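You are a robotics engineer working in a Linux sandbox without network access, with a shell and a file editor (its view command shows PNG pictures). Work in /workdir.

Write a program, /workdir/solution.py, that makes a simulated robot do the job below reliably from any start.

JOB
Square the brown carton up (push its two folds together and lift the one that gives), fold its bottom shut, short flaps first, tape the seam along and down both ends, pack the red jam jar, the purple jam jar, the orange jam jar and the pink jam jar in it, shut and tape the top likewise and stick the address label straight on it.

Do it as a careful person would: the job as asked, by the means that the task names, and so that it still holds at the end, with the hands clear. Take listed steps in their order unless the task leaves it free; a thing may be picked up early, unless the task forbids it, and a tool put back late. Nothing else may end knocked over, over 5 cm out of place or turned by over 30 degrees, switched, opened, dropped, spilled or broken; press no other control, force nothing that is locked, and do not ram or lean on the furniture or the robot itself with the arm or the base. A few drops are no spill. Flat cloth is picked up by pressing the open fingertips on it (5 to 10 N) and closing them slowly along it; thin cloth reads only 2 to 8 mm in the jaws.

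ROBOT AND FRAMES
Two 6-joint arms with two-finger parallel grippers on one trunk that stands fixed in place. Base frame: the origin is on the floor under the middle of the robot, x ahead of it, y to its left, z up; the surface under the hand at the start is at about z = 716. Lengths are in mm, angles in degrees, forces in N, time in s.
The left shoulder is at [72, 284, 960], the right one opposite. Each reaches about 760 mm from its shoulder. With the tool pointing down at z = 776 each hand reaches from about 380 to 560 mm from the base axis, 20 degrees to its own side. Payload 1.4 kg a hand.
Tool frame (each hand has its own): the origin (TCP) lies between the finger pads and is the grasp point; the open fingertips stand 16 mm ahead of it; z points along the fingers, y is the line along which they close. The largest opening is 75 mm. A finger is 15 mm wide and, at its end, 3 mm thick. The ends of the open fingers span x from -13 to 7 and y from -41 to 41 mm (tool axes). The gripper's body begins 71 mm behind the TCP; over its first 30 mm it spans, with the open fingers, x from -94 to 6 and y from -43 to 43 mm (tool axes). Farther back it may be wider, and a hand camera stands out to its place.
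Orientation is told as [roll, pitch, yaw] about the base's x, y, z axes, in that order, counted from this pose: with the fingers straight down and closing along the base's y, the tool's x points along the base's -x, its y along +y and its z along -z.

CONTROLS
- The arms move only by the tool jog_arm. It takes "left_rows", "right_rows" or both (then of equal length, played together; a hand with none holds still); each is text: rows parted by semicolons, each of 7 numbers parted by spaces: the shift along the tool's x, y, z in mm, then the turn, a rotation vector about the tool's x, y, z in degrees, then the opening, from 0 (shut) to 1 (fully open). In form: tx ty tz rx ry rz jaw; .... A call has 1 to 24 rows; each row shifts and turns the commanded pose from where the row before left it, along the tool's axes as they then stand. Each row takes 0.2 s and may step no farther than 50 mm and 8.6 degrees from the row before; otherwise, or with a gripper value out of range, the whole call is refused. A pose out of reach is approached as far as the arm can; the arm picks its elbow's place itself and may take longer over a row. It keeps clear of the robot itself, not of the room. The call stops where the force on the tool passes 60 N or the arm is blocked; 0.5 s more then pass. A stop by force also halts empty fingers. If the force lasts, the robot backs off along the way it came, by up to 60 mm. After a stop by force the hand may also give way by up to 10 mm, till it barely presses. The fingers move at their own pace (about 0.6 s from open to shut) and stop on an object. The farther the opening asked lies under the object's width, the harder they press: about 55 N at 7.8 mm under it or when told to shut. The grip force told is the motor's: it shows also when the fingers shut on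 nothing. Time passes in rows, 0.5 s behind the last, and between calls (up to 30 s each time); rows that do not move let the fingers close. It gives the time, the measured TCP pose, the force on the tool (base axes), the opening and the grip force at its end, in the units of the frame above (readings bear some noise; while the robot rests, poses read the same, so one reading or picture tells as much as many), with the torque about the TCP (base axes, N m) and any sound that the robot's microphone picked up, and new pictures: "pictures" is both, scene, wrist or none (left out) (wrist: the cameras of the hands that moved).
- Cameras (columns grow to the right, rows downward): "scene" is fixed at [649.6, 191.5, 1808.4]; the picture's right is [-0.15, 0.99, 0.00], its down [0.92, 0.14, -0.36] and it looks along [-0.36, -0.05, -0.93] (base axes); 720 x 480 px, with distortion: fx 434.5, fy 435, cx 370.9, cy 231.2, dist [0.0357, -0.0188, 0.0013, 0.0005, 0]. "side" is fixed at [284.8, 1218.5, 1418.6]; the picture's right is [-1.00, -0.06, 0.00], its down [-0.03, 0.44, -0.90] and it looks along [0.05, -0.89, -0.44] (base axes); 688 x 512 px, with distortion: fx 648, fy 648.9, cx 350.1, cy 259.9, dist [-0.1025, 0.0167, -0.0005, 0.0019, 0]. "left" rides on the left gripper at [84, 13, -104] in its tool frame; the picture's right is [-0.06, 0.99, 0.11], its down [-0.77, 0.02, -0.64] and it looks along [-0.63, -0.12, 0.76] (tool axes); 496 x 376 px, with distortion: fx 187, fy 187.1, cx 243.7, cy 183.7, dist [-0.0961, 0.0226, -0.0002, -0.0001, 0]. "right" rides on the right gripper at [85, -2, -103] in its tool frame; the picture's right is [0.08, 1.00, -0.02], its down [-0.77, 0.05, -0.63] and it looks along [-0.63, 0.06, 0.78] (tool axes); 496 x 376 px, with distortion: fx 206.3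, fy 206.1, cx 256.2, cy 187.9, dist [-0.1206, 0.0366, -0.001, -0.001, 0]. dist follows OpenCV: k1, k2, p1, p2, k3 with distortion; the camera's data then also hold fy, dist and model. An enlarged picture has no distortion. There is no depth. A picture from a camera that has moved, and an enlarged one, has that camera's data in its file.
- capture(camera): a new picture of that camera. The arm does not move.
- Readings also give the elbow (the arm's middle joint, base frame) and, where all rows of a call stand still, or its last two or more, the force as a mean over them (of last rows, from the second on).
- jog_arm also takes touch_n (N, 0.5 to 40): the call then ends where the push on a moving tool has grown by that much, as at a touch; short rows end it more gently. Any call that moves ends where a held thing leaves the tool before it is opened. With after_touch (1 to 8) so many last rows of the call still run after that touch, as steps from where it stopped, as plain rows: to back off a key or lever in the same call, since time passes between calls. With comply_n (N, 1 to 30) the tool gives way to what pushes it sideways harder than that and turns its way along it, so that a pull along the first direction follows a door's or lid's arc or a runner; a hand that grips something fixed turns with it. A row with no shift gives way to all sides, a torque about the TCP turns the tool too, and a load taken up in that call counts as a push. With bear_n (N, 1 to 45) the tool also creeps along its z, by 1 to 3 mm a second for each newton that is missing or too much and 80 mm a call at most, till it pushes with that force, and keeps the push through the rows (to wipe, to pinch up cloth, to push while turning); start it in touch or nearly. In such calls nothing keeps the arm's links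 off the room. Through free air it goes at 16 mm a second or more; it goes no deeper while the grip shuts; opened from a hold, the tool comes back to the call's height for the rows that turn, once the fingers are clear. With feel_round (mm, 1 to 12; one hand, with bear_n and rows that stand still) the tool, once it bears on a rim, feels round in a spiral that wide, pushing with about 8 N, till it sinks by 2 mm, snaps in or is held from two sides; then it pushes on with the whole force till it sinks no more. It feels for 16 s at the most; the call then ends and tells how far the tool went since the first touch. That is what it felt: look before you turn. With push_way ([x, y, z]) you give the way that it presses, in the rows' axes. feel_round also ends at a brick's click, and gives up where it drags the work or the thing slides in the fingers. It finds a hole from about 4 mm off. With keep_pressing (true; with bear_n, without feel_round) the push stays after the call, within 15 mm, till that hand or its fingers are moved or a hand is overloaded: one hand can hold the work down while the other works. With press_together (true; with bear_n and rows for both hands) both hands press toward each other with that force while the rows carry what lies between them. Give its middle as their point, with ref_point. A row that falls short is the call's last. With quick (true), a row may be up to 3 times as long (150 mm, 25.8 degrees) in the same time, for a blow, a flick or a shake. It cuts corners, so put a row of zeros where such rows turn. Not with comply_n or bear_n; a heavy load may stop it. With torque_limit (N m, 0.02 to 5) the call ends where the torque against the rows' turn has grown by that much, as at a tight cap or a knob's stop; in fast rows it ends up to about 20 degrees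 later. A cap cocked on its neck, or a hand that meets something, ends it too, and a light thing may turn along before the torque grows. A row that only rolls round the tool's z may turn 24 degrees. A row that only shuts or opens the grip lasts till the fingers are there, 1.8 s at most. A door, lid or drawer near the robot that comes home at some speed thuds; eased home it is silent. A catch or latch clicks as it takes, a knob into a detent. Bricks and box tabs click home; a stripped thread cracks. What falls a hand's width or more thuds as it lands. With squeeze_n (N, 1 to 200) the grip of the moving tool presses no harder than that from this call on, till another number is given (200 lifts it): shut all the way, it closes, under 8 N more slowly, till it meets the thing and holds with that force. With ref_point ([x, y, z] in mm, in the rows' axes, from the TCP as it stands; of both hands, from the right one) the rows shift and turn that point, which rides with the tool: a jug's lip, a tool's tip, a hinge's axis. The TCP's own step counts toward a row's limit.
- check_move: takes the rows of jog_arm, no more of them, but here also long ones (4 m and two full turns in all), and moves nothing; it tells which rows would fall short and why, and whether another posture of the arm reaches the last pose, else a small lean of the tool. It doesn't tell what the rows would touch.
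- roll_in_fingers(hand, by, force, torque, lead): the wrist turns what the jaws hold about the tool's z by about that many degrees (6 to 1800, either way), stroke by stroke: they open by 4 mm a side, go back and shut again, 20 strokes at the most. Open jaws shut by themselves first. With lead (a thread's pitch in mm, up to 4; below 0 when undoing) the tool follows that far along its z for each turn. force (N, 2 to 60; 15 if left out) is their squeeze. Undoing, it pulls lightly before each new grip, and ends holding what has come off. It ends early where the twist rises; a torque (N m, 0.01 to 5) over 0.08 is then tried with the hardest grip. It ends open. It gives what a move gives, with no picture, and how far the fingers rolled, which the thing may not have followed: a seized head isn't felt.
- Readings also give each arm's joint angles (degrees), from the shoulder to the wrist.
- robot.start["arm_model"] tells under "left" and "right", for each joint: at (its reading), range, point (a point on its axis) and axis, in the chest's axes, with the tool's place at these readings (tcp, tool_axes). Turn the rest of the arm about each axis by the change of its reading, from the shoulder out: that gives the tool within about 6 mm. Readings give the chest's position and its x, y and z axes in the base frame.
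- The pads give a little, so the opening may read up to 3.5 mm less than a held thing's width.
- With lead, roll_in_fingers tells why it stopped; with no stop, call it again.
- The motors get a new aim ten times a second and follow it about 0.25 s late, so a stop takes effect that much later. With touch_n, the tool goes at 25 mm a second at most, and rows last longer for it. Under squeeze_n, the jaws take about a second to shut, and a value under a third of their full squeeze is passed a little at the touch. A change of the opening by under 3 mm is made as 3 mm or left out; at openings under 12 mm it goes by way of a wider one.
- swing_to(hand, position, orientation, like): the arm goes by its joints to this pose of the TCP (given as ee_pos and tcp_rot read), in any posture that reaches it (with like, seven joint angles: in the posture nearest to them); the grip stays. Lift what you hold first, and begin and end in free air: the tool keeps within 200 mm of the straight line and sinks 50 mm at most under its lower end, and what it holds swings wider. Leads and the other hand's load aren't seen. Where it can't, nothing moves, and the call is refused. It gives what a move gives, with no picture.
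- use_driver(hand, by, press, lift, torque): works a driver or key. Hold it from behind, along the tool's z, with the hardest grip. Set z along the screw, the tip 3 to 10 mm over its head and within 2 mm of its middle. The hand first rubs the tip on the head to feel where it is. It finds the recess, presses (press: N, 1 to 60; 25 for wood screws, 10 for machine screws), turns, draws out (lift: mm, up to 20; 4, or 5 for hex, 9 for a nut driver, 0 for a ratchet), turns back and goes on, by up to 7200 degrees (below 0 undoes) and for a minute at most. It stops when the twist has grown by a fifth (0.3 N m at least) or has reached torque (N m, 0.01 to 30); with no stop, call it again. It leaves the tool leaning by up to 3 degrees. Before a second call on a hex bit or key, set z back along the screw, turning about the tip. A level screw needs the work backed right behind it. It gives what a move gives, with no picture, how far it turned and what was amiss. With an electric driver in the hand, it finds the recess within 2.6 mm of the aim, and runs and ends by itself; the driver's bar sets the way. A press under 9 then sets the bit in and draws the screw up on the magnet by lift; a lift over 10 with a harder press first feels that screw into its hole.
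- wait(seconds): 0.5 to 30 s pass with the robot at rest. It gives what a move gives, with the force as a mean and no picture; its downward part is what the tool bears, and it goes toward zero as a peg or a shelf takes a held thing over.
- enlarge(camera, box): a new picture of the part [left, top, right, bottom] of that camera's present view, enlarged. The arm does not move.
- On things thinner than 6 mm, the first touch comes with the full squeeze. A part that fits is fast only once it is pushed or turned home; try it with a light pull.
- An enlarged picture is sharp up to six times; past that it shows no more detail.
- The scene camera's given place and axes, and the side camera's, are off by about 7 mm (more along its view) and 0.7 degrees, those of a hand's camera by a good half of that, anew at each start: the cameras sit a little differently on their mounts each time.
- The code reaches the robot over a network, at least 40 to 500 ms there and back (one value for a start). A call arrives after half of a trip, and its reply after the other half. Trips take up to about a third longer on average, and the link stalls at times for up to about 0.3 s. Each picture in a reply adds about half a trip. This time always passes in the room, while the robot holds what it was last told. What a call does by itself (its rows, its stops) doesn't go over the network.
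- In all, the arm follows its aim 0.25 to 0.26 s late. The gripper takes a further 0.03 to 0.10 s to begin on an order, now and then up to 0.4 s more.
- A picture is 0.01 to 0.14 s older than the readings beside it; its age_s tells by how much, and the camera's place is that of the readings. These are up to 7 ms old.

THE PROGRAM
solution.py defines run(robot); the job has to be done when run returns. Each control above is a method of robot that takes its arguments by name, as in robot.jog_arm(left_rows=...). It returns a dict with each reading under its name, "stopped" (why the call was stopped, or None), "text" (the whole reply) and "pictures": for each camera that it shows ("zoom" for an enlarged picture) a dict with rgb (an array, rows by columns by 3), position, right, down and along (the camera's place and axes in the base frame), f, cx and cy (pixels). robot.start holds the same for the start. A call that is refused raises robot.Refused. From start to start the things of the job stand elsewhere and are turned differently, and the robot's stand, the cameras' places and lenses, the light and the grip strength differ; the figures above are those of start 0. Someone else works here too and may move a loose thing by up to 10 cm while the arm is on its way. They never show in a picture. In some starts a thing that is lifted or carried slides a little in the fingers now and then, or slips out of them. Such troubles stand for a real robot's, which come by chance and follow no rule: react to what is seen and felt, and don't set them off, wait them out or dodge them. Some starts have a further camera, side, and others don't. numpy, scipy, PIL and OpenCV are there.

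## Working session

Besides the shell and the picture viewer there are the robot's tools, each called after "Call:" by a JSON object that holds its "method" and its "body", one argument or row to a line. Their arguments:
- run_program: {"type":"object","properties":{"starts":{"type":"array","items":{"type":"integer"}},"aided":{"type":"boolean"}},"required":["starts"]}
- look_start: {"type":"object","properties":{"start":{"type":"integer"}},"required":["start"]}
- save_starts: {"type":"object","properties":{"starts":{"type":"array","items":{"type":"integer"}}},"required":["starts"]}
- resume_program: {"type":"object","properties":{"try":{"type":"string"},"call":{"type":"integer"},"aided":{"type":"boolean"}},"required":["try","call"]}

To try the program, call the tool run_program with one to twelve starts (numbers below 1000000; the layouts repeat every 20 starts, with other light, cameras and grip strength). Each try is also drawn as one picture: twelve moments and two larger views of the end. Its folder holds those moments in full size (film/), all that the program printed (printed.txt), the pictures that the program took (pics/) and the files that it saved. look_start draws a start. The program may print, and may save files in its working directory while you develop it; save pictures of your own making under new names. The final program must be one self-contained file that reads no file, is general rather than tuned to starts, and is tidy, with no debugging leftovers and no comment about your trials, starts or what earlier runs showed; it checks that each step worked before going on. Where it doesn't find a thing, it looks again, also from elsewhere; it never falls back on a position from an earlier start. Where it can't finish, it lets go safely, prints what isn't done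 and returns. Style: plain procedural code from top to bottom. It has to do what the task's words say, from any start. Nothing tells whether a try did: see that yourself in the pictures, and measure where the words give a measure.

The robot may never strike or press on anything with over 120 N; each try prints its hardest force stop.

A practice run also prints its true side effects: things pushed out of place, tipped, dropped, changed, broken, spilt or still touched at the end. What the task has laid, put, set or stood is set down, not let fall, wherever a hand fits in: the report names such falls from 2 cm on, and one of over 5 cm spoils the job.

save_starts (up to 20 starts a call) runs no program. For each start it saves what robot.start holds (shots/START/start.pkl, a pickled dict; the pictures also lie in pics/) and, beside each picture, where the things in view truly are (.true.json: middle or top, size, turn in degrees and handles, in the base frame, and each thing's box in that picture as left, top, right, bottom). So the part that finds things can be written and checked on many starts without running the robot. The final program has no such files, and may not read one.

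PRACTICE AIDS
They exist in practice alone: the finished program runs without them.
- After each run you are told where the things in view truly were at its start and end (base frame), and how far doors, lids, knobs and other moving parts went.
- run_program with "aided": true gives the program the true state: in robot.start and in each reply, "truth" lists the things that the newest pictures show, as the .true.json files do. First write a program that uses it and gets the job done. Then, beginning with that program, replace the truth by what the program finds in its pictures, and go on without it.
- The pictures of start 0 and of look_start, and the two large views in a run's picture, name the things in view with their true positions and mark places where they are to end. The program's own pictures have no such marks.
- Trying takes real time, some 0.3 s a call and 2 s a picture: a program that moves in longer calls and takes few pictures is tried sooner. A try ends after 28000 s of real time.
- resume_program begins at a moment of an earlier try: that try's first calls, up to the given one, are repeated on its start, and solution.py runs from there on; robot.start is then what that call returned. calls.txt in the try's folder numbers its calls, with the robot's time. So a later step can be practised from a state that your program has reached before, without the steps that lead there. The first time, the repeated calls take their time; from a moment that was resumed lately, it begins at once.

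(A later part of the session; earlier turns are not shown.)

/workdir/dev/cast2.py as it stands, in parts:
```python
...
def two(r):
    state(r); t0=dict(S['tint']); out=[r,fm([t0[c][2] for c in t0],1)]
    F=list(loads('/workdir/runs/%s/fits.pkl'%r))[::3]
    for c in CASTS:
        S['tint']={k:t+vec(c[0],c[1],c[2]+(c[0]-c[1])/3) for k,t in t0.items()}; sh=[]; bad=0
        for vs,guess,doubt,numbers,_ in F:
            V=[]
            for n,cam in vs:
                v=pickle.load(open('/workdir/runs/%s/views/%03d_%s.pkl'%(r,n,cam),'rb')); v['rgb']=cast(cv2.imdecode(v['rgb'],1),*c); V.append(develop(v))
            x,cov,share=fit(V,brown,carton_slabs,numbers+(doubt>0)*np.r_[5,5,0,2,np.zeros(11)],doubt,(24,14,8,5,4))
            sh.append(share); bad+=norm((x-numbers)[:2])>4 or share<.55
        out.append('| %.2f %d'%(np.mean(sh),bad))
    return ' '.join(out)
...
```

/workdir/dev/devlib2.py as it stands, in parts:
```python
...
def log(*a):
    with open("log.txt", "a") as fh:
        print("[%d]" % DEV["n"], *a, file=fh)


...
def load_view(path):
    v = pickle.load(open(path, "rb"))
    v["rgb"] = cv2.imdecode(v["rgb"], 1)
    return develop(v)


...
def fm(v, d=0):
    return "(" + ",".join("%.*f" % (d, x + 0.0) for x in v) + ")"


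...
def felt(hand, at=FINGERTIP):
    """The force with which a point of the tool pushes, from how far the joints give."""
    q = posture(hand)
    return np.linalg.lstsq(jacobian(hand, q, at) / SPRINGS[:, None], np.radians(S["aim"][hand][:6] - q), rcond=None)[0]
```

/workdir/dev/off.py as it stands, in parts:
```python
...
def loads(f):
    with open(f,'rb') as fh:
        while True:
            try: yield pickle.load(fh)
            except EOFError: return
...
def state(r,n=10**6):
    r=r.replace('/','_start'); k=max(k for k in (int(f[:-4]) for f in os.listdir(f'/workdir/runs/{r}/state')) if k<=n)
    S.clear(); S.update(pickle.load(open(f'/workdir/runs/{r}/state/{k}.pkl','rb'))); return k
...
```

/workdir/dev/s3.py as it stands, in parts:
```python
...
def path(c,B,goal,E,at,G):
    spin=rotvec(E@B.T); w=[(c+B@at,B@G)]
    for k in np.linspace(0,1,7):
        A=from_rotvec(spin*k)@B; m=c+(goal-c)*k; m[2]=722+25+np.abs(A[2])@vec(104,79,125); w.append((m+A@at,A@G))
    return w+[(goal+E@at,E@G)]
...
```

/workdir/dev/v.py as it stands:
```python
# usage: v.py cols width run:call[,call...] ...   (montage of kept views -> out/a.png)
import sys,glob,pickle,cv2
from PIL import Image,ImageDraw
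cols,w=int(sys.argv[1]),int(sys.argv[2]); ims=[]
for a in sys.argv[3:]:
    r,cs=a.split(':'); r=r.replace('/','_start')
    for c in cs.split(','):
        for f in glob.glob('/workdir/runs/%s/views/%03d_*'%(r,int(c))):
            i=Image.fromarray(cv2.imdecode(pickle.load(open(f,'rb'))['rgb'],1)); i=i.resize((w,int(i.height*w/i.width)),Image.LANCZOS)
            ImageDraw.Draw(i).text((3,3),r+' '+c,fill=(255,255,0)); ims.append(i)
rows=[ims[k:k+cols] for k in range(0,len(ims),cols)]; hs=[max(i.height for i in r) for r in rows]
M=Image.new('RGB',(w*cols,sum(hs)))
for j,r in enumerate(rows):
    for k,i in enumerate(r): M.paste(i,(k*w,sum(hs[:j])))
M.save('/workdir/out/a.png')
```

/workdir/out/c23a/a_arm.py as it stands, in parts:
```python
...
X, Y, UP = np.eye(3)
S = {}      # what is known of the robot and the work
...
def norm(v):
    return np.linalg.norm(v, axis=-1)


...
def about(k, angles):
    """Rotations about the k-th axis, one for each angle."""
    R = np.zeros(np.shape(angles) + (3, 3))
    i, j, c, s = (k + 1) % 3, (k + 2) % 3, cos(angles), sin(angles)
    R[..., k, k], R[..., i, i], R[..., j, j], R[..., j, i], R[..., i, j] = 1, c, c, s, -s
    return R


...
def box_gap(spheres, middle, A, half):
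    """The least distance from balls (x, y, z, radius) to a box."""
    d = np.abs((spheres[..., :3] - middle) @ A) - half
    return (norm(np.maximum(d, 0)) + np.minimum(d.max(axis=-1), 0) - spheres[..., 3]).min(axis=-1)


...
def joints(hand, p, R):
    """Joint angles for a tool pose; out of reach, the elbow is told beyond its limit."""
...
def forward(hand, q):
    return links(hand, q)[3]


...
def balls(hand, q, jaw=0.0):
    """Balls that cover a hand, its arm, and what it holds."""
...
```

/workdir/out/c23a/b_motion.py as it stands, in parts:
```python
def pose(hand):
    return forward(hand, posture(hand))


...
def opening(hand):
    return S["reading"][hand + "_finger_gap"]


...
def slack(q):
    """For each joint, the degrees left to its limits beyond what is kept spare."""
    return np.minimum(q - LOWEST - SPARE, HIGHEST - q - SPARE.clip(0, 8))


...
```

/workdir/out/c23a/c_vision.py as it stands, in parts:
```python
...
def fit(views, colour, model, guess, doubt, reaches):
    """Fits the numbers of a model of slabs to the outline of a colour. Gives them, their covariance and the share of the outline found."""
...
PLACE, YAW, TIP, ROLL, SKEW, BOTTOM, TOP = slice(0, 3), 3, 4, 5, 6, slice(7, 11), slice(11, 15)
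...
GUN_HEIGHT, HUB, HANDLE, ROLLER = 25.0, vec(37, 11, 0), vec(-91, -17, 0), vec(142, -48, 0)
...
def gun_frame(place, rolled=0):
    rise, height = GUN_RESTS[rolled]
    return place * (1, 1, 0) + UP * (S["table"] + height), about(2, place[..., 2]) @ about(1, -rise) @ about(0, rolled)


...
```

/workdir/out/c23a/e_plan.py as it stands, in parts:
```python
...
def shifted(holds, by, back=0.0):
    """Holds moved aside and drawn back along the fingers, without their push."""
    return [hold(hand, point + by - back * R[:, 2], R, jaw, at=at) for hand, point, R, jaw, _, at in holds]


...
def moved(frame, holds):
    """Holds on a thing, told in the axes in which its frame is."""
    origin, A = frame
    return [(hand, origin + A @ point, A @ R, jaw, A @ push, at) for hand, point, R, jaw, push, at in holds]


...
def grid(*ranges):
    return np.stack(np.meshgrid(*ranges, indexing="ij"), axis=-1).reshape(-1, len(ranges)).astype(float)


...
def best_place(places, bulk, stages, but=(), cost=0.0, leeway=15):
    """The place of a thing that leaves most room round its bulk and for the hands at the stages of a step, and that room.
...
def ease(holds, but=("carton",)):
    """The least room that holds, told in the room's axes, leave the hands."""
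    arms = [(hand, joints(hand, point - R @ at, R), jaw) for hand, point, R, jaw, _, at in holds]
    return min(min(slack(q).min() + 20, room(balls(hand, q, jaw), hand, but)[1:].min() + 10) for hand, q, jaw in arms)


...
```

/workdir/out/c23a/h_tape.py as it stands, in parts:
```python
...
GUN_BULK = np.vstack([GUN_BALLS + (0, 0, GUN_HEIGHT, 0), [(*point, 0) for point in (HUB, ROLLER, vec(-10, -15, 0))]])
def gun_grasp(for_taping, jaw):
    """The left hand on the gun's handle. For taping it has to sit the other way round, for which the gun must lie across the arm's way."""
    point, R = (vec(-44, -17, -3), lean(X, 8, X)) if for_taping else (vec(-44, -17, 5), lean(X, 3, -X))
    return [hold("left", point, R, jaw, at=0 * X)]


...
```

View /workdir/runs/124_start172/film.png

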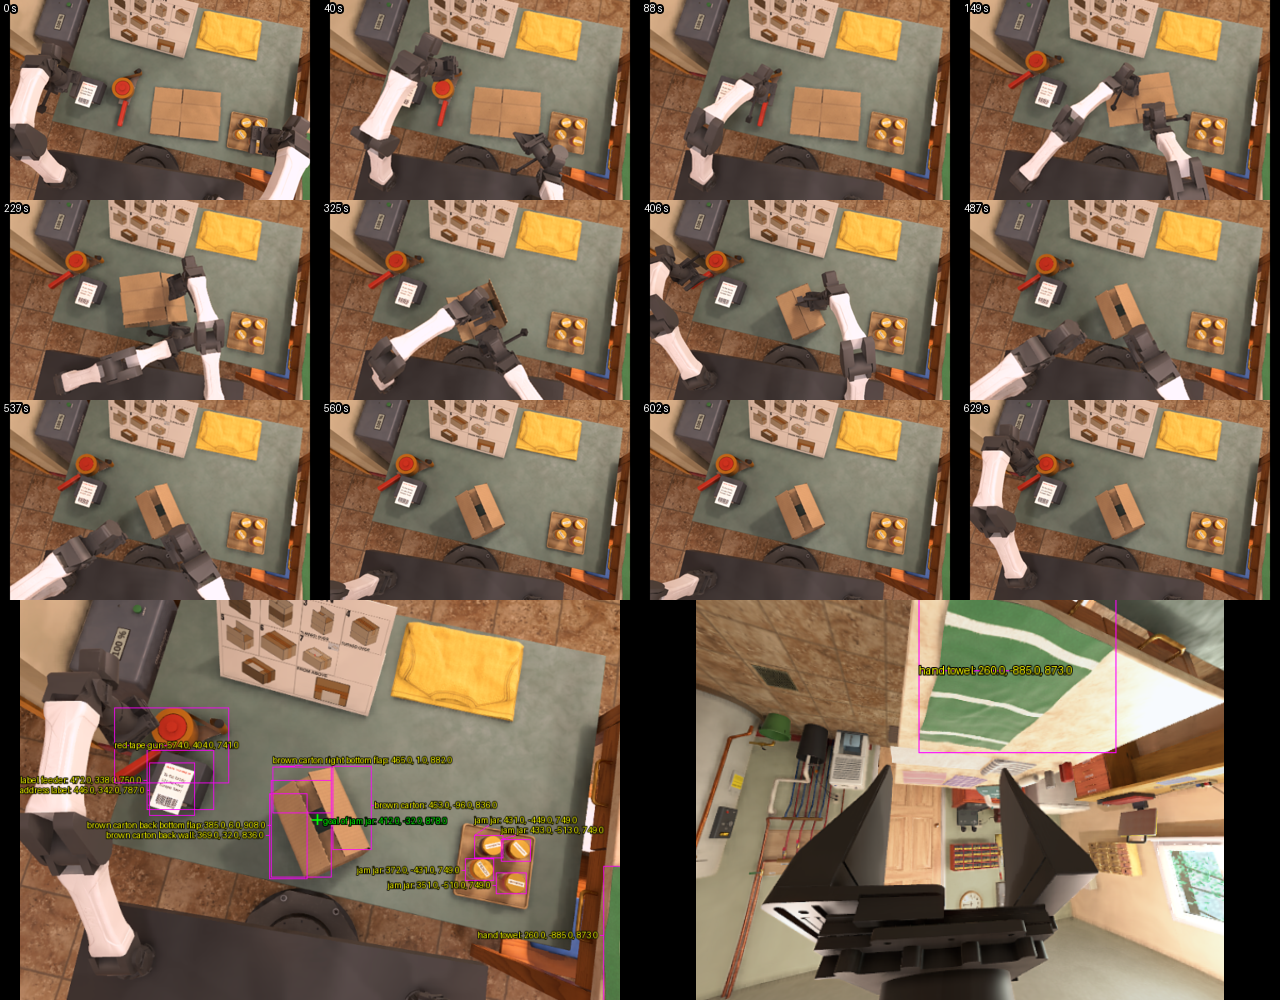

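```bash
cd /workdir && cat > /tmp/t.py <<'P'
exec(open('/workdir/dev/off.py').read())
for n in (244,245,246,247):
    k=state('124/172',n)
    m,A=gun_frame(S['gun'])
    p,R=pose('left'); pa,Ra=forward('left',S['aim']['left'][:6])
    print(k,'tcp',fm((p-m)@A),'aim',fm((pa-m)@A),'F',fm(felt('left')@A),opening('left'))
for ft in (False,True):
  for jaw in (1,0.8,0.6,0.5):
    h=moved((m,A),gun_grasp(ft,jaw))[0]
    q=joints('left',h[1],h[2]); B=balls('left',q,jaw)
    g=np.array([[box_gap(b[None],*box) for b in B] for box in S['things']['feeder']])
    print(ft,jaw,round(ease([h],('gun',))),fm(g.min(axis=1)),g.argmin(axis=1),fm(slack(q)))
print(fm((S['things']['feeder'][0][0]-m)@A),S['label'])
P
python3 /tmp/t.py; grep -v "fold \|renew\|~lean\|sight" runs/124_start163/log.txt | sed -n '/===== 1/,/===== 5/p' | cut -c1-150 | grep -v "^\[[0-9]*\] see 3.*,0\.[0-9]*,0\.[0-9]*,0\.[0-9]*,0\.[0-9]*,0\.[0-9]*,0\.[0-9]*,0" | head -150
```

```text
244 tcp (-464,-174,310) aim (-464,-176,310) F (0,0,-0) 75.1
245 tcp (-45,-17,80) aim (-44,-17,80) F (0,-0,-0) 75.1
246 tcp (-45,-15,65) aim (-44,-17,5) F (0,5,-20) 75.1
247 tcp (-45,-47,65) aim (-44,-17,5) F (-0,7,-22) 0.0
False 1 -11 (-21,-3) [6 6] (123,48,30,28,78,56)
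False 0.8 -10 (-20,4) [6 6] (123,48,30,28,78,56)
False 0.6 -4 (-14,11) [6 6] (123,48,30,28,78,56)
False 0.5 -2 (-12,14) [7 6] (123,48,30,28,78,56)
True 1 5 (-5,20) [0 2] (112,57,52,43,73,3)
True 0.8 11 (1,26) [0 2] (112,57,52,43,73,3)
True 0.6 17 (7,31) [0 2] (112,57,52,43,73,3)
True 0.5 20 (10,34) [0 2] (112,57,52,43,73,3)
(-21,-120,12) [444.7 338.   -8.3]
[63] ===== 1 lay the tape gun ready 169
[66] gun (345.9,210.5,-3.2) 0.72 0.80 0.31
[70] @ taken g21.8 []
[71]    >> stopped in row 7 (left hand): the held thing left the tool; the commanded pose is now the measured one
[71] TROUBLE stopped in row 7 (left hand): the held thing left the tool; the commanded pose is now the measured one ready_gun:2535 lay_gun:1972 reach:
[79] gun (369.6,171.5,-16.3) 0.80 0.79 0.35
[81] gun (369.6,171.5,-16.2) 0.80 0.81 0.35
[81] gun off (106,-89,76)
[84] gun (368.9,171.4,-16.6) 0.76 0.78 0.36
[88] @ taken g21.8 []
[93] @ laid g59.8 []
[93] ===== 2 square the carton up 261
[94] see 1 (337,10,729) y-113 t0 r0 sk2 (0,0,0,0)(0,0,0,-0) (0.96) sd1.3 
[94] flat goal (470,110,-100) 5
[94] y 75.0 18.0 [24, 61, 40]
[96] see 1 (337,10,729) y-113 t0 r0 sk2 (0,0,-10,0)(0,0,1,0) (0.59,0.60) sd1.4 
[100] see 1 (476,108,729) y-98 t0 r0 sk2 (0,0,-10,0)(0,0,3,0) (0.91) sd1.0 
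[100] y 25.0 18.0 [48, 49, 49]
[102] see 1 (476,108,729) y-98 t0 r0 sk2 (0,-0,-10,0)(0,-0,4,0) (0.81) sd1.0 
[105] see 1 (468,109,729) y-101 t0 r0 sk2 (0,-0,-10,0)(0,-0,4,0) (0.87) sd1.0 
[108] see 1 (468,108,729) y-101 t0 r0 sk2 (0,-1,-10,0)(0,-1,5,0) (0.63,0.64) sd1.0 
[112] @ lifted L(480,31,14) F(0,-1,-21) g0 R(404,-43,95) F(5,-0,3) g75
[114] see 1 (466,106,729) y-97 t0 r0 sk2 (0,-1,-34,0)(0,-1,6,0) (0.68,0.67) sd1.0 
[119] see 1 (466,107,729) y-98 t0 r0 sk2 (0,-0,-30,0)(0,-1,7,0) (0.70,0.70) sd1.1 
[121] @ pinned L(335,50,-1) F(4,-1,-27) g0 R(334,-136,2) F(-0,3,-5) g0
[123] @ opened L(335,50,-1) F(4,-1,-27) g0 R(354,3,148) F(0,2,0) g0
[126] see 1 (467,108,729) y-97 t0 r0 sk24 (0,-1,-32,0)(0,-1,3,1) (0.89,0.88,0.89,0.89,0.49) sd1.0 
[128] see 1 (467,107,729) y-97 t0 r0 sk23 (0,-1,-34,0)(0,-1,2,2) (0.95) sd0.9 
[132] @ over L(339,96,-3) F(5,-1,-28) g0 R(449,102,100) F(1,6,-8) g0
[136] see 1 (468,109,729) y-97 t0 r0 sk94 (0,0,-32,0)(0,-2,1,6) (0.75,0.50,0.50,0.44,0.51,0.79,0.51) sd1.0 
[136] ===== 3 stand the carton up 557
[136] pinch right 52 0 22
[141] see 1 (468,109,729) y-97 t0 r0 sk94 (0,1,-32,1)(0,-2,1,7) (0.86) sd1.0 
[144] @ pinched L(121,633,306) F(0,0,-0) g0 R(364,24,82) F(0,-0,-0) g2
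[146] @ stood L(121,633,306) F(0,0,-0) g0 R(306,-78,220) F(0,1,-0) g2
[148] ===== 4 shut and tape the bottom 638
[154] see 3 (344,60,852) y43 t90 r0 sk107 (0,0,0,0)(-1,2,-34,1) (0.60,0.62) sd0.8 
[158] see 3 (347,57,852) y43 t90 r0 sk108 (0,0,0,0)(-3,-1,-33,1) (0.61,0.60) sd0.9 
[161] @ both L(453,61,218) F(0,-0,-1) g2 R(306,-85,217) F(0,1,-0) g2
[162] @ trued L(481,32,219) F(0,-1,-1) g2 R(317,-94,217) F(0,1,-1) g2
[168] see 3 (355,34,852) y34 t90 r0 sk90 (0,0,0,0)(-1,0,-32,-0) (0.72,0.72) sd0.7 
[172] see 3 (356,35,852) y35 t90 r0 sk92 (0,0,0,0)(-1,0,-33,1) (0.58,0.59) sd0.8 
[182]    lag (-0,-0,0)
[183] @ near L(454,23,231) F(-0,0,1) g75 R(330,-93,160) F(-1,-1,-5) g42
[188] see 1 (351,29,852) y36 t90 r0 sk90 (0,0,0,0)(-0,88,-34,90) (0.79,0.79) sd1.3 
[188] off -7
[190] see 1 (350,30,852) y37 t90 r0 sk90 (0,0,0,0)(0,88,-35,90) (0.80) sd1.3 
[190] off -4
[191] @ short L(393,-22,169) F(-1,0,-5) g75 R(306,-116,270) F(-0,-0,1) g41
[193] see 2 (350,30,852) y37 t90 r0 sk90 (0,0,0,0)(-0,88,-32,90) (0.78,0.77) sd1.0 
[201] @ bent L(392,-21,168) F(-1,0,-5) g75 R(332,-135,243) F(0,-0,-0) g38
[202] see 1 (351,30,852) y37 t90 r0 sk90 (0,0,0,0)(0,88,16,90) (0.82) sd1.3 
[210] @ out L(324,64,286) F(-0,1,1) g0 R(420,-63,184) F(-1,6,-15) g0
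[210] flat (0,13,-6)
[212] see 2 (340,47,852) y37 t90 r0 sk90 (0,0,0,0)(-1,90,90,90) (0.49,0.59) sd0.9 
[223] see 1 (347,57,852) y24 t90 r0 sk84 (0,0,0,0)(90,90,90,90) (0.46,0.49) sd2.9 
[224] see 1 (346,57,852) y25 t90 r0 sk86 (0,0,0,0)(90,90,90,90) (0.48,0.49) sd3.1 
[226] seam -10 4
[229] seam 8 4
[232] seam 1 4
[233] @ held L(346,66,244) F(-0,1,1) g0 R(404,10,173) F(0,1,-15) g0
[234] see 1 (336,31,852) y37 t90 r0 sk88 (0,0,0,0)(90,90,90,90) (0.50,0.50) sd1.9 
[237] see 2 (344,38,852) y37 t90 r0 sk93 (0,0,0,0)(90,90,90,90) (0.31,0.37) sd1.1 
[240] see 2 (342,47,852) y31 t90 r0 sk88 (0,0,0,0)(90,90,90,90) (0.37,0.35) sd2.1 
[241] TROUBLE the carton was not found shut_and_tape:2549 tape_seam:2109 see_standing:1513 see_carton:1357
[250] see 3 (330,56,852) y38 t90 r0 sk91 (0,0,0,0)(90,90,90,90) (0.49,0.49,0.50,0.49) sd0.9 
[255] see 3 (329,55,852) y38 t90 r0 sk91 (0,0,0,0)(90,90,90,90) (0.50,0.51,0.50,0.51) sd0.8 
[267] gun (265.8,248.4,-93.0) 0.84 0.95 0.24
[269] gun (265.8,248.4,-93.0) 0.84 0.95 0.24
[269] gun off (2,-12,-1)
[273] see 3 (330,55,852) y38 t90 r0 sk91 (0,0,0,0)(53,90,90,90) (0.56,0.56) sd0.8 
[280] see 3 (353,32,852) y38 t90 r0 sk91 (0,0,0,0)(54,90,90,90) (0.65,0.65) sd0.7 
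[284] see 3 (357,32,852) y38 t90 r0 sk92 (0,0,0,0)(52,90,91,90) (0.62,0.61) sd0.9 
[286] flat (3,0,1)
[288] see 2 (359,26,852) y43 t90 r0 sk97 (0,0,0,0)(52,90,90,90) (0.44,0.44) sd1.1 
[291] see 2 (360,22,852) y38 t90 r0 sk93 (0,0,0,0)(52,90,90,90) (0.52,0.52) sd1.0 
[297] see 1 (357,18,852) y38 t90 r0 sk91 (0,0,0,0)(90,90,90,90) (0.55,0.55) sd1.6 
[299] seam 1 3
[300] @ held L(351,22,247) F(-0,0,0) g0 R(419,-21,175) F(-0,1,-16) g0
[301] see 1 (356,17,852) y38 t90 r0 sk91 (0,0,0,0)(90,90,90,90) (0.63,0.63) sd1.6 
[307] gun (265.8,248.4,-92.9) 0.84 0.95 0.24
[311] @ taken g21.8 []
[312]    >> stopped in row 10 (left hand): the held thing left the tool; the commanded pose is now the measured one
[312] TROUBLE stopped in row 10 (left hand): the held thing left the tool; the commanded pose is now the measured one shut_and_tape:2549 tape_seam:211
[315]    >> right hand out of reach, approached as far as the arm can: row 4 (row 4: joint 4 at its end (1 is at the shoulder); short by 8.0 mm and 1.
[316]    >> right hand out of reach, approached as far as the arm can: row 2 (row 2: joint 4 at its end (1 is at the shoulder); short by 15.0 mm and 2
[323] see 3 (346,42,852) y40 t90 r0 sk91 (0,0,0,0)(90,90,90,90) (0.51,0.51,0.51,0.50) sd0.8 
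[327] see 3 (346,42,852) y40 t90 r0 sk91 (0,0,0,0)(90,90,90,90) (0.51,0.52,0.51,0.51) sd0.8 
[338] handle (248,376,130) 0.67
[352] fallen gun (243,180,291,298,310) (32,90,308,315,316)
[352] roll 0.0 (1,-15) 19
[355]    lag (-1,0,-1)
[358] @ raised g21.8 []
[358] goal (560,232,727) (0,0,82)
[364] @ down g21.8 []
[366] @ rolled g74.9 []
[368] handle (544,152,75) 0.49
[382] fallen gun (198,90,561,226,83) (106,-90,563,235,81)
[382] roll -12.0 (1,0) 23
[384]    lag (0,-0,-2)
[387] @ raised g33.8 []
[387] goal (576,312,727) (0,0,81)
[391] @ down g33.8 []
[393] @ rolled g74.5 []
[396] gun (597.9,305.2,69.7) 0.57 0.72 0.34
[398] gun (598.0,305.3,69.7) 0.57 0.71 0.34
[398] gun off (334,45,162)
[403] gun (598.0,305.2,69.7) 0.57 0.71 0.33
[407] @ taken g21.8 []
[414] @ laid g59.8 []
[419] see 3 (344,39,852) y41 t90 r0 sk91 (0,0,0,0)(54,90,90,90) (0.58,0.58) sd0.7 
[423] see 3 (347,40,852) y41 t90 r0 sk92 (0,0,0,0)(53,90,90,90) (0.59,0.59) sd0.6 
[425] flat (3,2,1)
[427] see 2 (346,41,852) y41 t90 r0 sk92 (0,0,0,0)(53,90,90,90) (0.55,0.55) sd0.7 
[433] see 1 (350,35,852) y36 t90 r0 sk90 (0,0,0,0)(90,90,90,90) (0.51,0.51) sd2.4 
[434] see 1 (350,36,852) y36 t90 r0 sk90 (0,0,0,0)(90,90,90,90) (0.53,0.53) sd2.6 
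[436] seam 1 4
[437] @ held L(346,41,245) F(-0,1,1) g0 R(411,-4,174) F(-0,1,-15) g0
[438] see 1 (350,36,852) y35 t90 r0 sk89 (0,0,0,0)(90,90,90,90) (0.56,0.56) sd2.5 
[443] gun (264.0,239.7,-92.0) 0.85 0.94 0.23
[448] gun (264.0,239.7,-92.0) 0.85 0.94 0.23
[452] @ taken g21.8 []
[456]    lag (-4,-6,7)
[457]    lag (-1,2,-1)
[458]    lag (-2,-2,2)
[459]    lag (-11,-3,3)
[459] @ press roller (-116,3,5) F (4,-1,-1) R (14,8,50) g21.8 []
[460]    lag (-1,-2,4)
[461]    lag (11,-10,10)
[462]    lag (11,-6,10)
[463]    lag (11,-2,10)
[463]    !! HANDS tape_nea:2080 (45,18) 2 / 3 -10
[464]    lag (9,-2,10)
[464]    !! HANDS tape_nea:2080 (45,18) 2 / 3 -18
[465] @ half roller (-52,3,62) F (3,-2,-7) R (14,8,59) g21.8 []
[465]    !! HANDS tape_sea:2118 (45,18) 0 / 26 -18
[473] @ laid g59.8 []
[474] see 1 (350,37,852) y34 t90 r0 sk89 (0,0,0,0)(90,90,90,90) (0.44,0.44) sd2.6 
[478] see 2 (348,32,852) y36 t90 r0 sk89 (0,0,0,0)(90,90,90,90) (0.38,0.40) sd1.5 
[481] see 2 (348,34,852) y36 t90 r0 sk89 (0,0,0,0)(90,90,90,90) (0.40,0.39) sd1.8 
[482] TROUBLE the carton was not found shut_and_tape:2549 tape_seam:2109 see_standing:1513 see_carton:1357
[491] see 3 (334,41,852) y42 t90 r0 sk91 (0,0,0,0)(90,90,90,90) (0.51,0.47,0.49,0.47) sd0.8 
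[495] see 3 (334,41,852) y42 t90 r0 sk91 (0,0,0,0)(90,90,90,90) (0.51,0.47,0.49,0.47) sd0.8 
[507] gun (267.5,251.5,-91.1) 0.82 0.95 0.23
[509] gun (267.5,251.5,-91.1) 0.83 0.95 0.23
[509] gun off (4,-8,1)
[513] see 3 (334,41,852) y42 t90 r0 sk91 (0,0,0,0)(53,90,90,90) (0.57,0.57) sd0.8 
[517] see 3 (337,41,852) y42 t90 r0 sk93 (0,0,0,0)(53,90,91,90) (0.61,0.61) sd0.6 
[519] flat (3,2,1)
[521] see 2 (336,41,852) y42 t90 r0 sk92 (0,0,0,0)(53,90,90,90) (0.59,0.59) sd0.8 
```

```bash
cd /workdir && python3 dev/v.py 3 500 124/163:202,211,223,234,248,249,250,301,438
```

```text
(no output)
```

View /workdir/out/a.png

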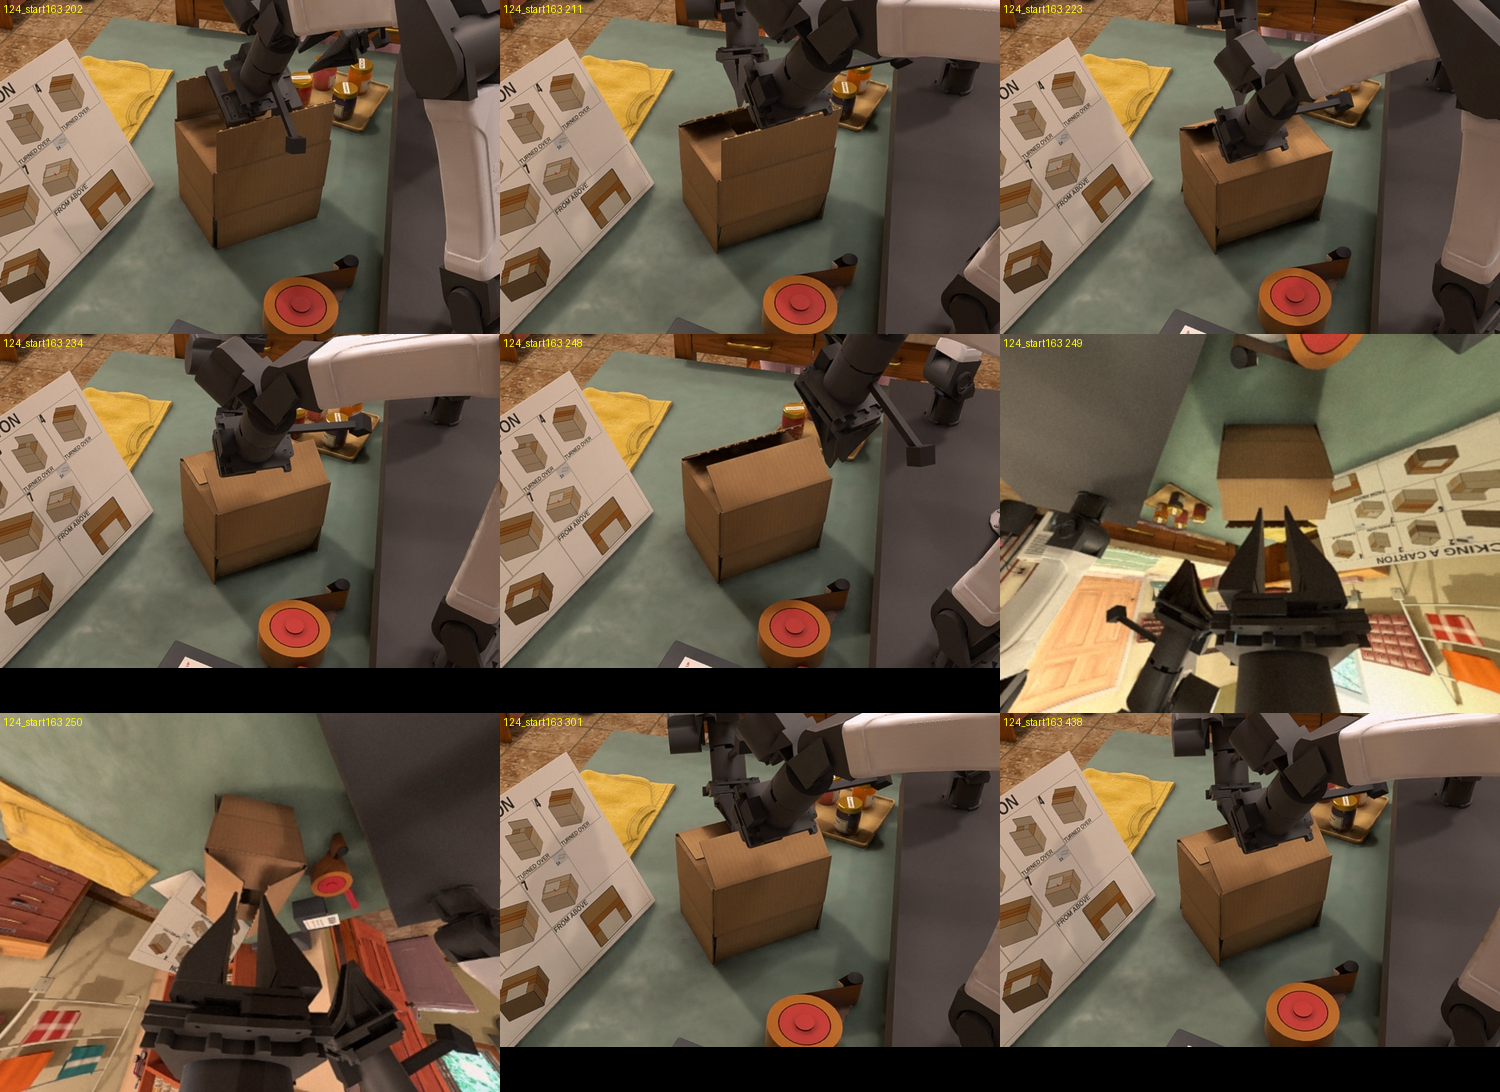

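```bash
cd /workdir && nproc && cat > dev/legs.py <<'P'
import os
os.environ['OMP_NUM_THREADS']=os.environ['OPENBLAS_NUM_THREADS']='1'
exec(open('/workdir/dev/off.py').read())
cv2.setNumThreads(1)
from multiprocessing import Pool
def job(d):
    r=d.split('/')[-1].replace('_start','/'); out=[]
    for vs,guess,doubt,res,t in loads(d+'/fits.pkl'):
        if abs(res[TIP]-90)>5 or res[BOTTOM][0]>45: continue
        state(r,vs[0][0])
        views=[load_view(d+'/views/%03d_%s.pkl'%v) for v in vs]
        o=[]
        for a in (0,16,-16):
            g=guess.copy(); g[TOP]=res[TOP]; g[BOTTOM]=(a,0,-a,0); g[2]-=3*(a!=0)
            if norm(g[:2]-res[:2])>25 or abs(g[SKEW]-res[SKEW])>5: g[[0,1,3,6]]=res[[0,1,3,6]]
            n,c,s=fit(views,brown,carton_slabs,g,doubt,(24,14,8,5,4))
            o.append((s,((n-res)[:3]@about(2,res[YAW]))[1]))
        out.append((r,vs[0][0],len(vs),*np.ravel(o)))
    return out
ds=sorted(glob.glob('/workdir/runs/124_start*')+glob.glob('/workdir/runs/119_start*'))
with Pool(os.cpu_count()) as p: R=sum(p.map(job,ds,1),[])
pickle.dump(R,open('/tmp/legs.pkl','wb'))
print(len(R))
for x in R:
    if max(x[5],x[7])>x[3]-0.03 or x[0]=='124/163': print(x[0],x[1],x[2],' '.join('%.2f(%+.0f)'%x[k:k+2] for k in (3,5,7)))
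P
time python3 dev/legs.py
```

```text
2
421
119/147 168 1 0.93(+0) 0.91(+0) 0.93(-0)
119/147 180 1 0.99(+0) 0.99(-1) 0.99(-1)
119/147 200 1 0.97(+0) 0.99(-1) 0.95(-1)
119/147 204 1 0.85(+0) 1.00(+3) 0.81(+4)
119/153 212 1 1.00(-0) 0.88(+1) 1.00(+1)
119/154 174 1 1.00(-0) 0.97(-0) 1.00(-0)
119/154 185 1 0.99(-0) 0.99(-0) 1.00(-0)
119/154 204 1 0.98(-0) 0.98(-0) 0.62(-10)
119/154 208 1 1.00(-0) 0.99(-0) 0.60(-0)
119/155 255 1 0.99(+0) 0.97(-1) 0.90(-1)
119/155 275 1 0.98(+0) 1.00(-1) 0.82(-1)
119/156 187 1 0.78(-0) 0.85(+1) 0.58(-0)
119/157 165 1 0.88(+0) 0.61(-1) 0.90(-1)
119/157 177 1 0.93(+0) 0.61(-0) 0.93(-1)
119/157 201 1 0.96(-0) 0.94(+0) 0.90(+1)
119/158 198 1 0.65(-0) 0.77(+6) 0.71(+4)
119/158 205 1 0.74(-0) 0.72(+8) 0.85(+3)
119/159 203 1 0.88(-0) 0.95(-1) 0.79(-1)
119/159 207 1 0.80(-0) 0.97(-0) 0.76(-1)
119/160 188 1 0.85(-0) 0.83(-1) 0.86(-1)
119/160 200 1 0.89(+1) 0.85(-0) 0.88(-0)
119/160 219 1 0.73(-0) 0.54(+9) 0.86(+3)
119/160 223 1 0.70(-0) 0.85(+3) 0.68(+3)
119/170 198 1 0.88(-0) 0.89(+1) 0.82(+2)
119/170 202 1 0.87(+0) 0.91(-0) 0.71(+1)
119/171 209 1 0.88(+0) 0.96(+0) 0.69(-2)
119/171 213 1 0.90(-0) 1.00(+0) 0.65(-1)
119/173 201 1 1.00(+0) 1.00(+1) 1.00(+1)
124/134 164 1 0.78(+0) 0.70(+1) 0.79(-20)
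124/134 194 1 0.75(-0) 0.90(-0) 0.81(-0)
124/134 198 1 0.79(-0) 0.80(-2) 0.77(-2)
124/135 206 1 0.90(-0) 0.95(-0) 0.77(-0)
124/135 210 1 0.82(-0) 0.97(+2) 0.76(+3)
124/161 133 3 0.57(-0) 0.55(-1) 0.45(-1)
124/161 166 1 0.97(-1) 0.98(-1) 0.78(-8)
124/161 168 1 0.98(-0) 0.98(-0) 0.79(-8)
124/161 180 1 0.85(-0) 0.85(-1) 0.74(-1)
124/161 199 1 0.79(+0) 0.80(+2) 0.69(-1)
124/163 152 3 0.62(-0) 0.55(+1) 0.53(-1)
124/163 156 3 0.63(-0) 0.47(-1) 0.45(-0)
124/163 166 3 0.71(-0) 0.53(+0) 0.53(+0)
124/163 170 3 0.58(-0) 0.49(+1) 0.53(+1)
124/163 188 1 0.79(-0) 0.47(+14) 0.42(-21)
124/163 190 1 0.79(-0) 0.59(-1) 0.43(-20)
124/163 192 2 0.78(-0) 0.49(+8) 0.50(-3)
124/163 202 1 0.84(-0) 0.61(-2) 0.47(-20)
124/163 211 2 0.49(-11) 0.70(-1) 0.52(-1)
124/163 223 1 0.49(+0) 0.78(+4) 0.42(+7)
124/163 224 1 0.47(-1) 0.76(+4) 0.43(+12)
124/163 234 1 0.50(-0) 0.74(+20) 0.33(-20)
124/163 236 2 0.37(+0) 0.71(+21) 0.42(+21)
124/163 239 2 0.37(+0) 0.75(+14) 0.45(+15)
124/163 248 3 0.51(+0) 0.53(+1) 0.51(+1)
124/163 253 3 0.50(+0) 0.52(+1) 0.50(+1)
124/163 256 3 0.59(-0) 0.60(+1) 0.58(+1)
124/163 259 3 0.60(-0) 0.59(+1) 0.58(+1)
124/163 262 3 0.59(+0) 0.59(+1) 0.56(+1)
124/163 271 3 0.56(+0) 0.59(+1) 0.56(+1)
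124/163 278 3 0.64(-0) 0.61(-1) 0.59(-1)
124/163 282 3 0.61(-0) 0.53(+3) 0.36(-0)
124/163 287 2 0.52(+8) 0.62(+9) 0.44(+6)
124/163 290 2 0.54(-0) 0.58(+19) 0.48(+11)
124/163 297 1 0.55(-0) 0.63(+20) 0.44(-2)
124/163 301 1 0.63(+0) 0.68(+14) 0.43(-5)
124/163 321 3 0.51(-0) 0.53(+1) 0.50(+0)
124/163 325 3 0.50(+0) 0.53(+1) 0.50(+0)
124/163 328 3 0.59(+0) 0.60(+1) 0.57(+1)
124/163 331 3 0.60(-0) 0.60(+1) 0.58(+1)
124/163 334 3 0.59(-0) 0.59(+1) 0.57(+1)
124/163 417 3 0.58(-0) 0.60(+0) 0.56(+0)
124/163 421 3 0.60(+0) 0.56(+2) 0.38(+0)
124/163 426 2 0.55(-0) 0.66(+0) 0.46(-2)
124/163 433 1 0.51(+0) 0.79(+14) 0.46(+16)
124/163 434 1 0.52(+0) 0.81(+13) 0.46(+16)
124/163 438 1 0.56(-1) 0.82(+12) 0.37(-10)
124/163 474 1 0.44(-1) 0.61(+10) 0.52(+12)
124/163 477 2 0.36(-0) 0.65(+15) 0.42(+12)
124/163 480 2 0.40(-0) 0.74(+13) 0.44(+12)
124/163 489 3 0.49(-0) 0.53(+1) 0.50(+1)
124/163 493 3 0.51(-0) 0.52(+1) 0.49(+1)
124/163 496 3 0.55(+0) 0.59(+1) 0.56(+1)
124/163 499 3 0.55(+0) 0.59(+1) 0.56(+1)
124/163 502 3 0.55(+0) 0.59(+1) 0.56(+1)
124/163 511 3 0.57(-0) 0.58(+1) 0.54(+1)
124/163 515 3 0.61(-0) 0.56(+2) 0.44(-0)
124/163 520 2 0.58(-0) 0.67(+1) 0.49(-1)
124/163 527 1 0.52(+0) 0.82(+10) 0.52(+13)
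124/163 528 1 0.51(+0) 0.80(+10) 0.52(+12)
124/163 532 1 0.53(+0) 0.84(+11) 0.36(-2)
124/163 535 2 0.35(+0) 0.64(+15) 0.41(+13)
124/163 538 2 0.38(+0) 0.67(+7) 0.46(+6)
124/163 547 3 0.49(-0) 0.50(+1) 0.48(+1)
124/163 551 3 0.49(-0) 0.50(+1) 0.48(+1)
124/163 554 3 0.57(+0) 0.59(+1) 0.56(+1)
124/163 557 3 0.58(+0) 0.59(+1) 0.56(+1)
124/163 560 3 0.58(+0) 0.58(+1) 0.55(+1)
124/163 569 3 0.55(+0) 0.58(+1) 0.55(+1)
124/163 573 3 0.55(+0) 0.58(+1) 0.55(+1)
124/163 580 3 0.64(-0) 0.63(+0) 0.60(+0)
124/163 584 3 0.57(-0) 0.54(+3) 0.31(+0)
124/163 590 2 0.57(-0) 0.67(+1) 0.47(-1)
124/163 597 1 0.52(+0) 0.82(+14) 0.41(+17)
124/163 598 1 0.52(+0) 0.81(+14) 0.41(+17)
124/163 602 1 0.55(-0) 0.81(+11) 0.39(-9)
124/163 629 1 0.44(-0) 0.59(+10) 0.46(+12)
124/163 631 2 0.40(+0) 0.60(+19) 0.38(+19)
124/163 634 2 0.42(-0) 0.71(+20) 0.45(+21)
124/163 661 1 0.54(-0) 0.58(-6) 0.45(-3)
124/163 663 2 0.42(-0) 0.62(+20) 0.31(-7)
124/163 666 2 0.44(+0) 0.69(+20) 0.29(-5)
124/163 695 1 0.55(+0) 0.59(-5) 0.45(-3)
124/163 697 2 0.42(+0) 0.63(+20) 0.38(-20)
124/164 210 1 0.85(+0) 0.94(-1) 0.70(-1)
124/164 280 1 0.85(-0) 0.87(-1) 0.71(-1)
124/164 284 1 0.79(+0) 0.81(+9) 0.74(+3)
124/165 225 1 0.80(-0) 0.81(+2) 0.71(+2)
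124/165 229 1 0.82(+0) 0.78(+9) 0.81(+2)
124/166 199 1 0.91(-0) 0.89(+2) 0.84(+3)
124/166 203 1 0.81(+0) 0.92(-0) 0.75(+0)
124/166 231 1 0.79(-0) 0.93(-0) 0.67(-0)
124/167 197 1 1.00(+0) 1.00(+1) 0.84(+1)
124/167 201 1 1.00(+0) 1.00(+1) 1.00(+1)
124/168 161 1 0.84(+0) 0.85(+0) 0.79(-1)
124/169 178 1 0.49(+7) 0.68(+21) 0.46(+4)
124/169 294 2 0.71(-0) 0.75(+5) 0.43(-10)
124/169 304 1 0.94(+0) 0.98(-1) 0.75(-1)
124/169 308 1 0.86(-0) 0.83(+7) 0.72(+2)
124/169 375 1 0.96(-0) 0.99(-1) 0.80(-1)
124/169 379 1 0.73(+0) 0.99(+4) 0.75(+5)
124/172 179 1 0.95(+0) 0.99(-0) 0.93(-0)
124/172 199 1 0.90(+0) 0.92(+0) 0.73(-7)
124/172 203 1 0.96(-0) 0.97(+0) 0.67(-8)
real	1m9.411s
user	2m10.221s
sys	0m1.589s
```

```bash
cd /workdir && cat > /tmp/t.py <<'P'
exec(open('/workdir/dev/off.py').read())
import re
rows=[]
for d in sorted(glob.glob('/workdir/runs/1[012][049]_start*')+glob.glob('/workdir/runs/099_start*')):
    if not os.path.exists(d+'/log.txt'): continue
    r=d.split('/')[-1].replace('_start','/')
    for n in re.findall(r'\[(\d+)\] @ taken',open(d+'/log.txt').read()):
        try: state(r,int(n)-3)
        except ValueError: continue
        R=pose('left')[1]; fr=gun_frame(S['gun']); ft=R[:,0]@fr[1][:,0]>0
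        h=moved(fr,gun_grasp(ft,1.0))[0]
        B=balls('left',joints('left',h[1],h[2]),1.0)
        g={k:min([box_gap(B,*b) for b in v],default=999) for k,v in S['things'].items() if k!='gun'}
        k=min(g,key=g.get); rows.append((round(g[k]),k,r,n,ft,round(ease([h],('gun',)))))
print(len(rows))
for x in sorted(rows)[:14]: print(x)
print(sorted(x[-1] for x in rows)[:20])
state('124/172',244)
shifts=grid(range(-75,76,15),range(-75,76,15),[0])
for ft in (False,True):
    b=best_place(S['gun']+shifts,GUN_BULK,[shifted(gun_grasp(ft,1.0),GUN_HEIGHT*UP)],('gun',),norm(shifts)/4,0); print(fm(b[0]-S['gun']),b[1])
P
python3 /tmp/t.py
```

```text
252
(-1, 'feeder', '124/163', '311', np.True_, 9)
(-1, 'feeder', '124/163', '676', np.True_, 9)
(-1, 'feeder', '124/163', '707', np.True_, 9)
(0, 'feeder', '124/163', '611', np.True_, 10)
(1, 'feeder', '124/163', '452', np.True_, 11)
(3, 'feeder', '124/163', '644', np.True_, 13)
(9, 'carton', '100/118', '72', np.False_, 19)
(9, 'carton', '119/158', '72', np.False_, 19)
(9, 'carton', '124/163', '88', np.False_, 19)
(10, 'feeder', '110/132', '528', np.False_, 20)
(15, 'feeder', '100/112', '547', np.False_, 25)
(18, 'carton', '124/163', '70', np.False_, 17)
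(20, 'carton', '099/103', '72', np.False_, 20)
(20, 'carton', '110/123', '72', np.False_, 17)
[1, 9, 9, 9, 10, 11, 13, 17, 17, 19, 19, 19, 20, 20, 24, 24, 25, 25, 26, 26]
(0,75,0) 24.0
(15,30,0) 25.82793996283968
```

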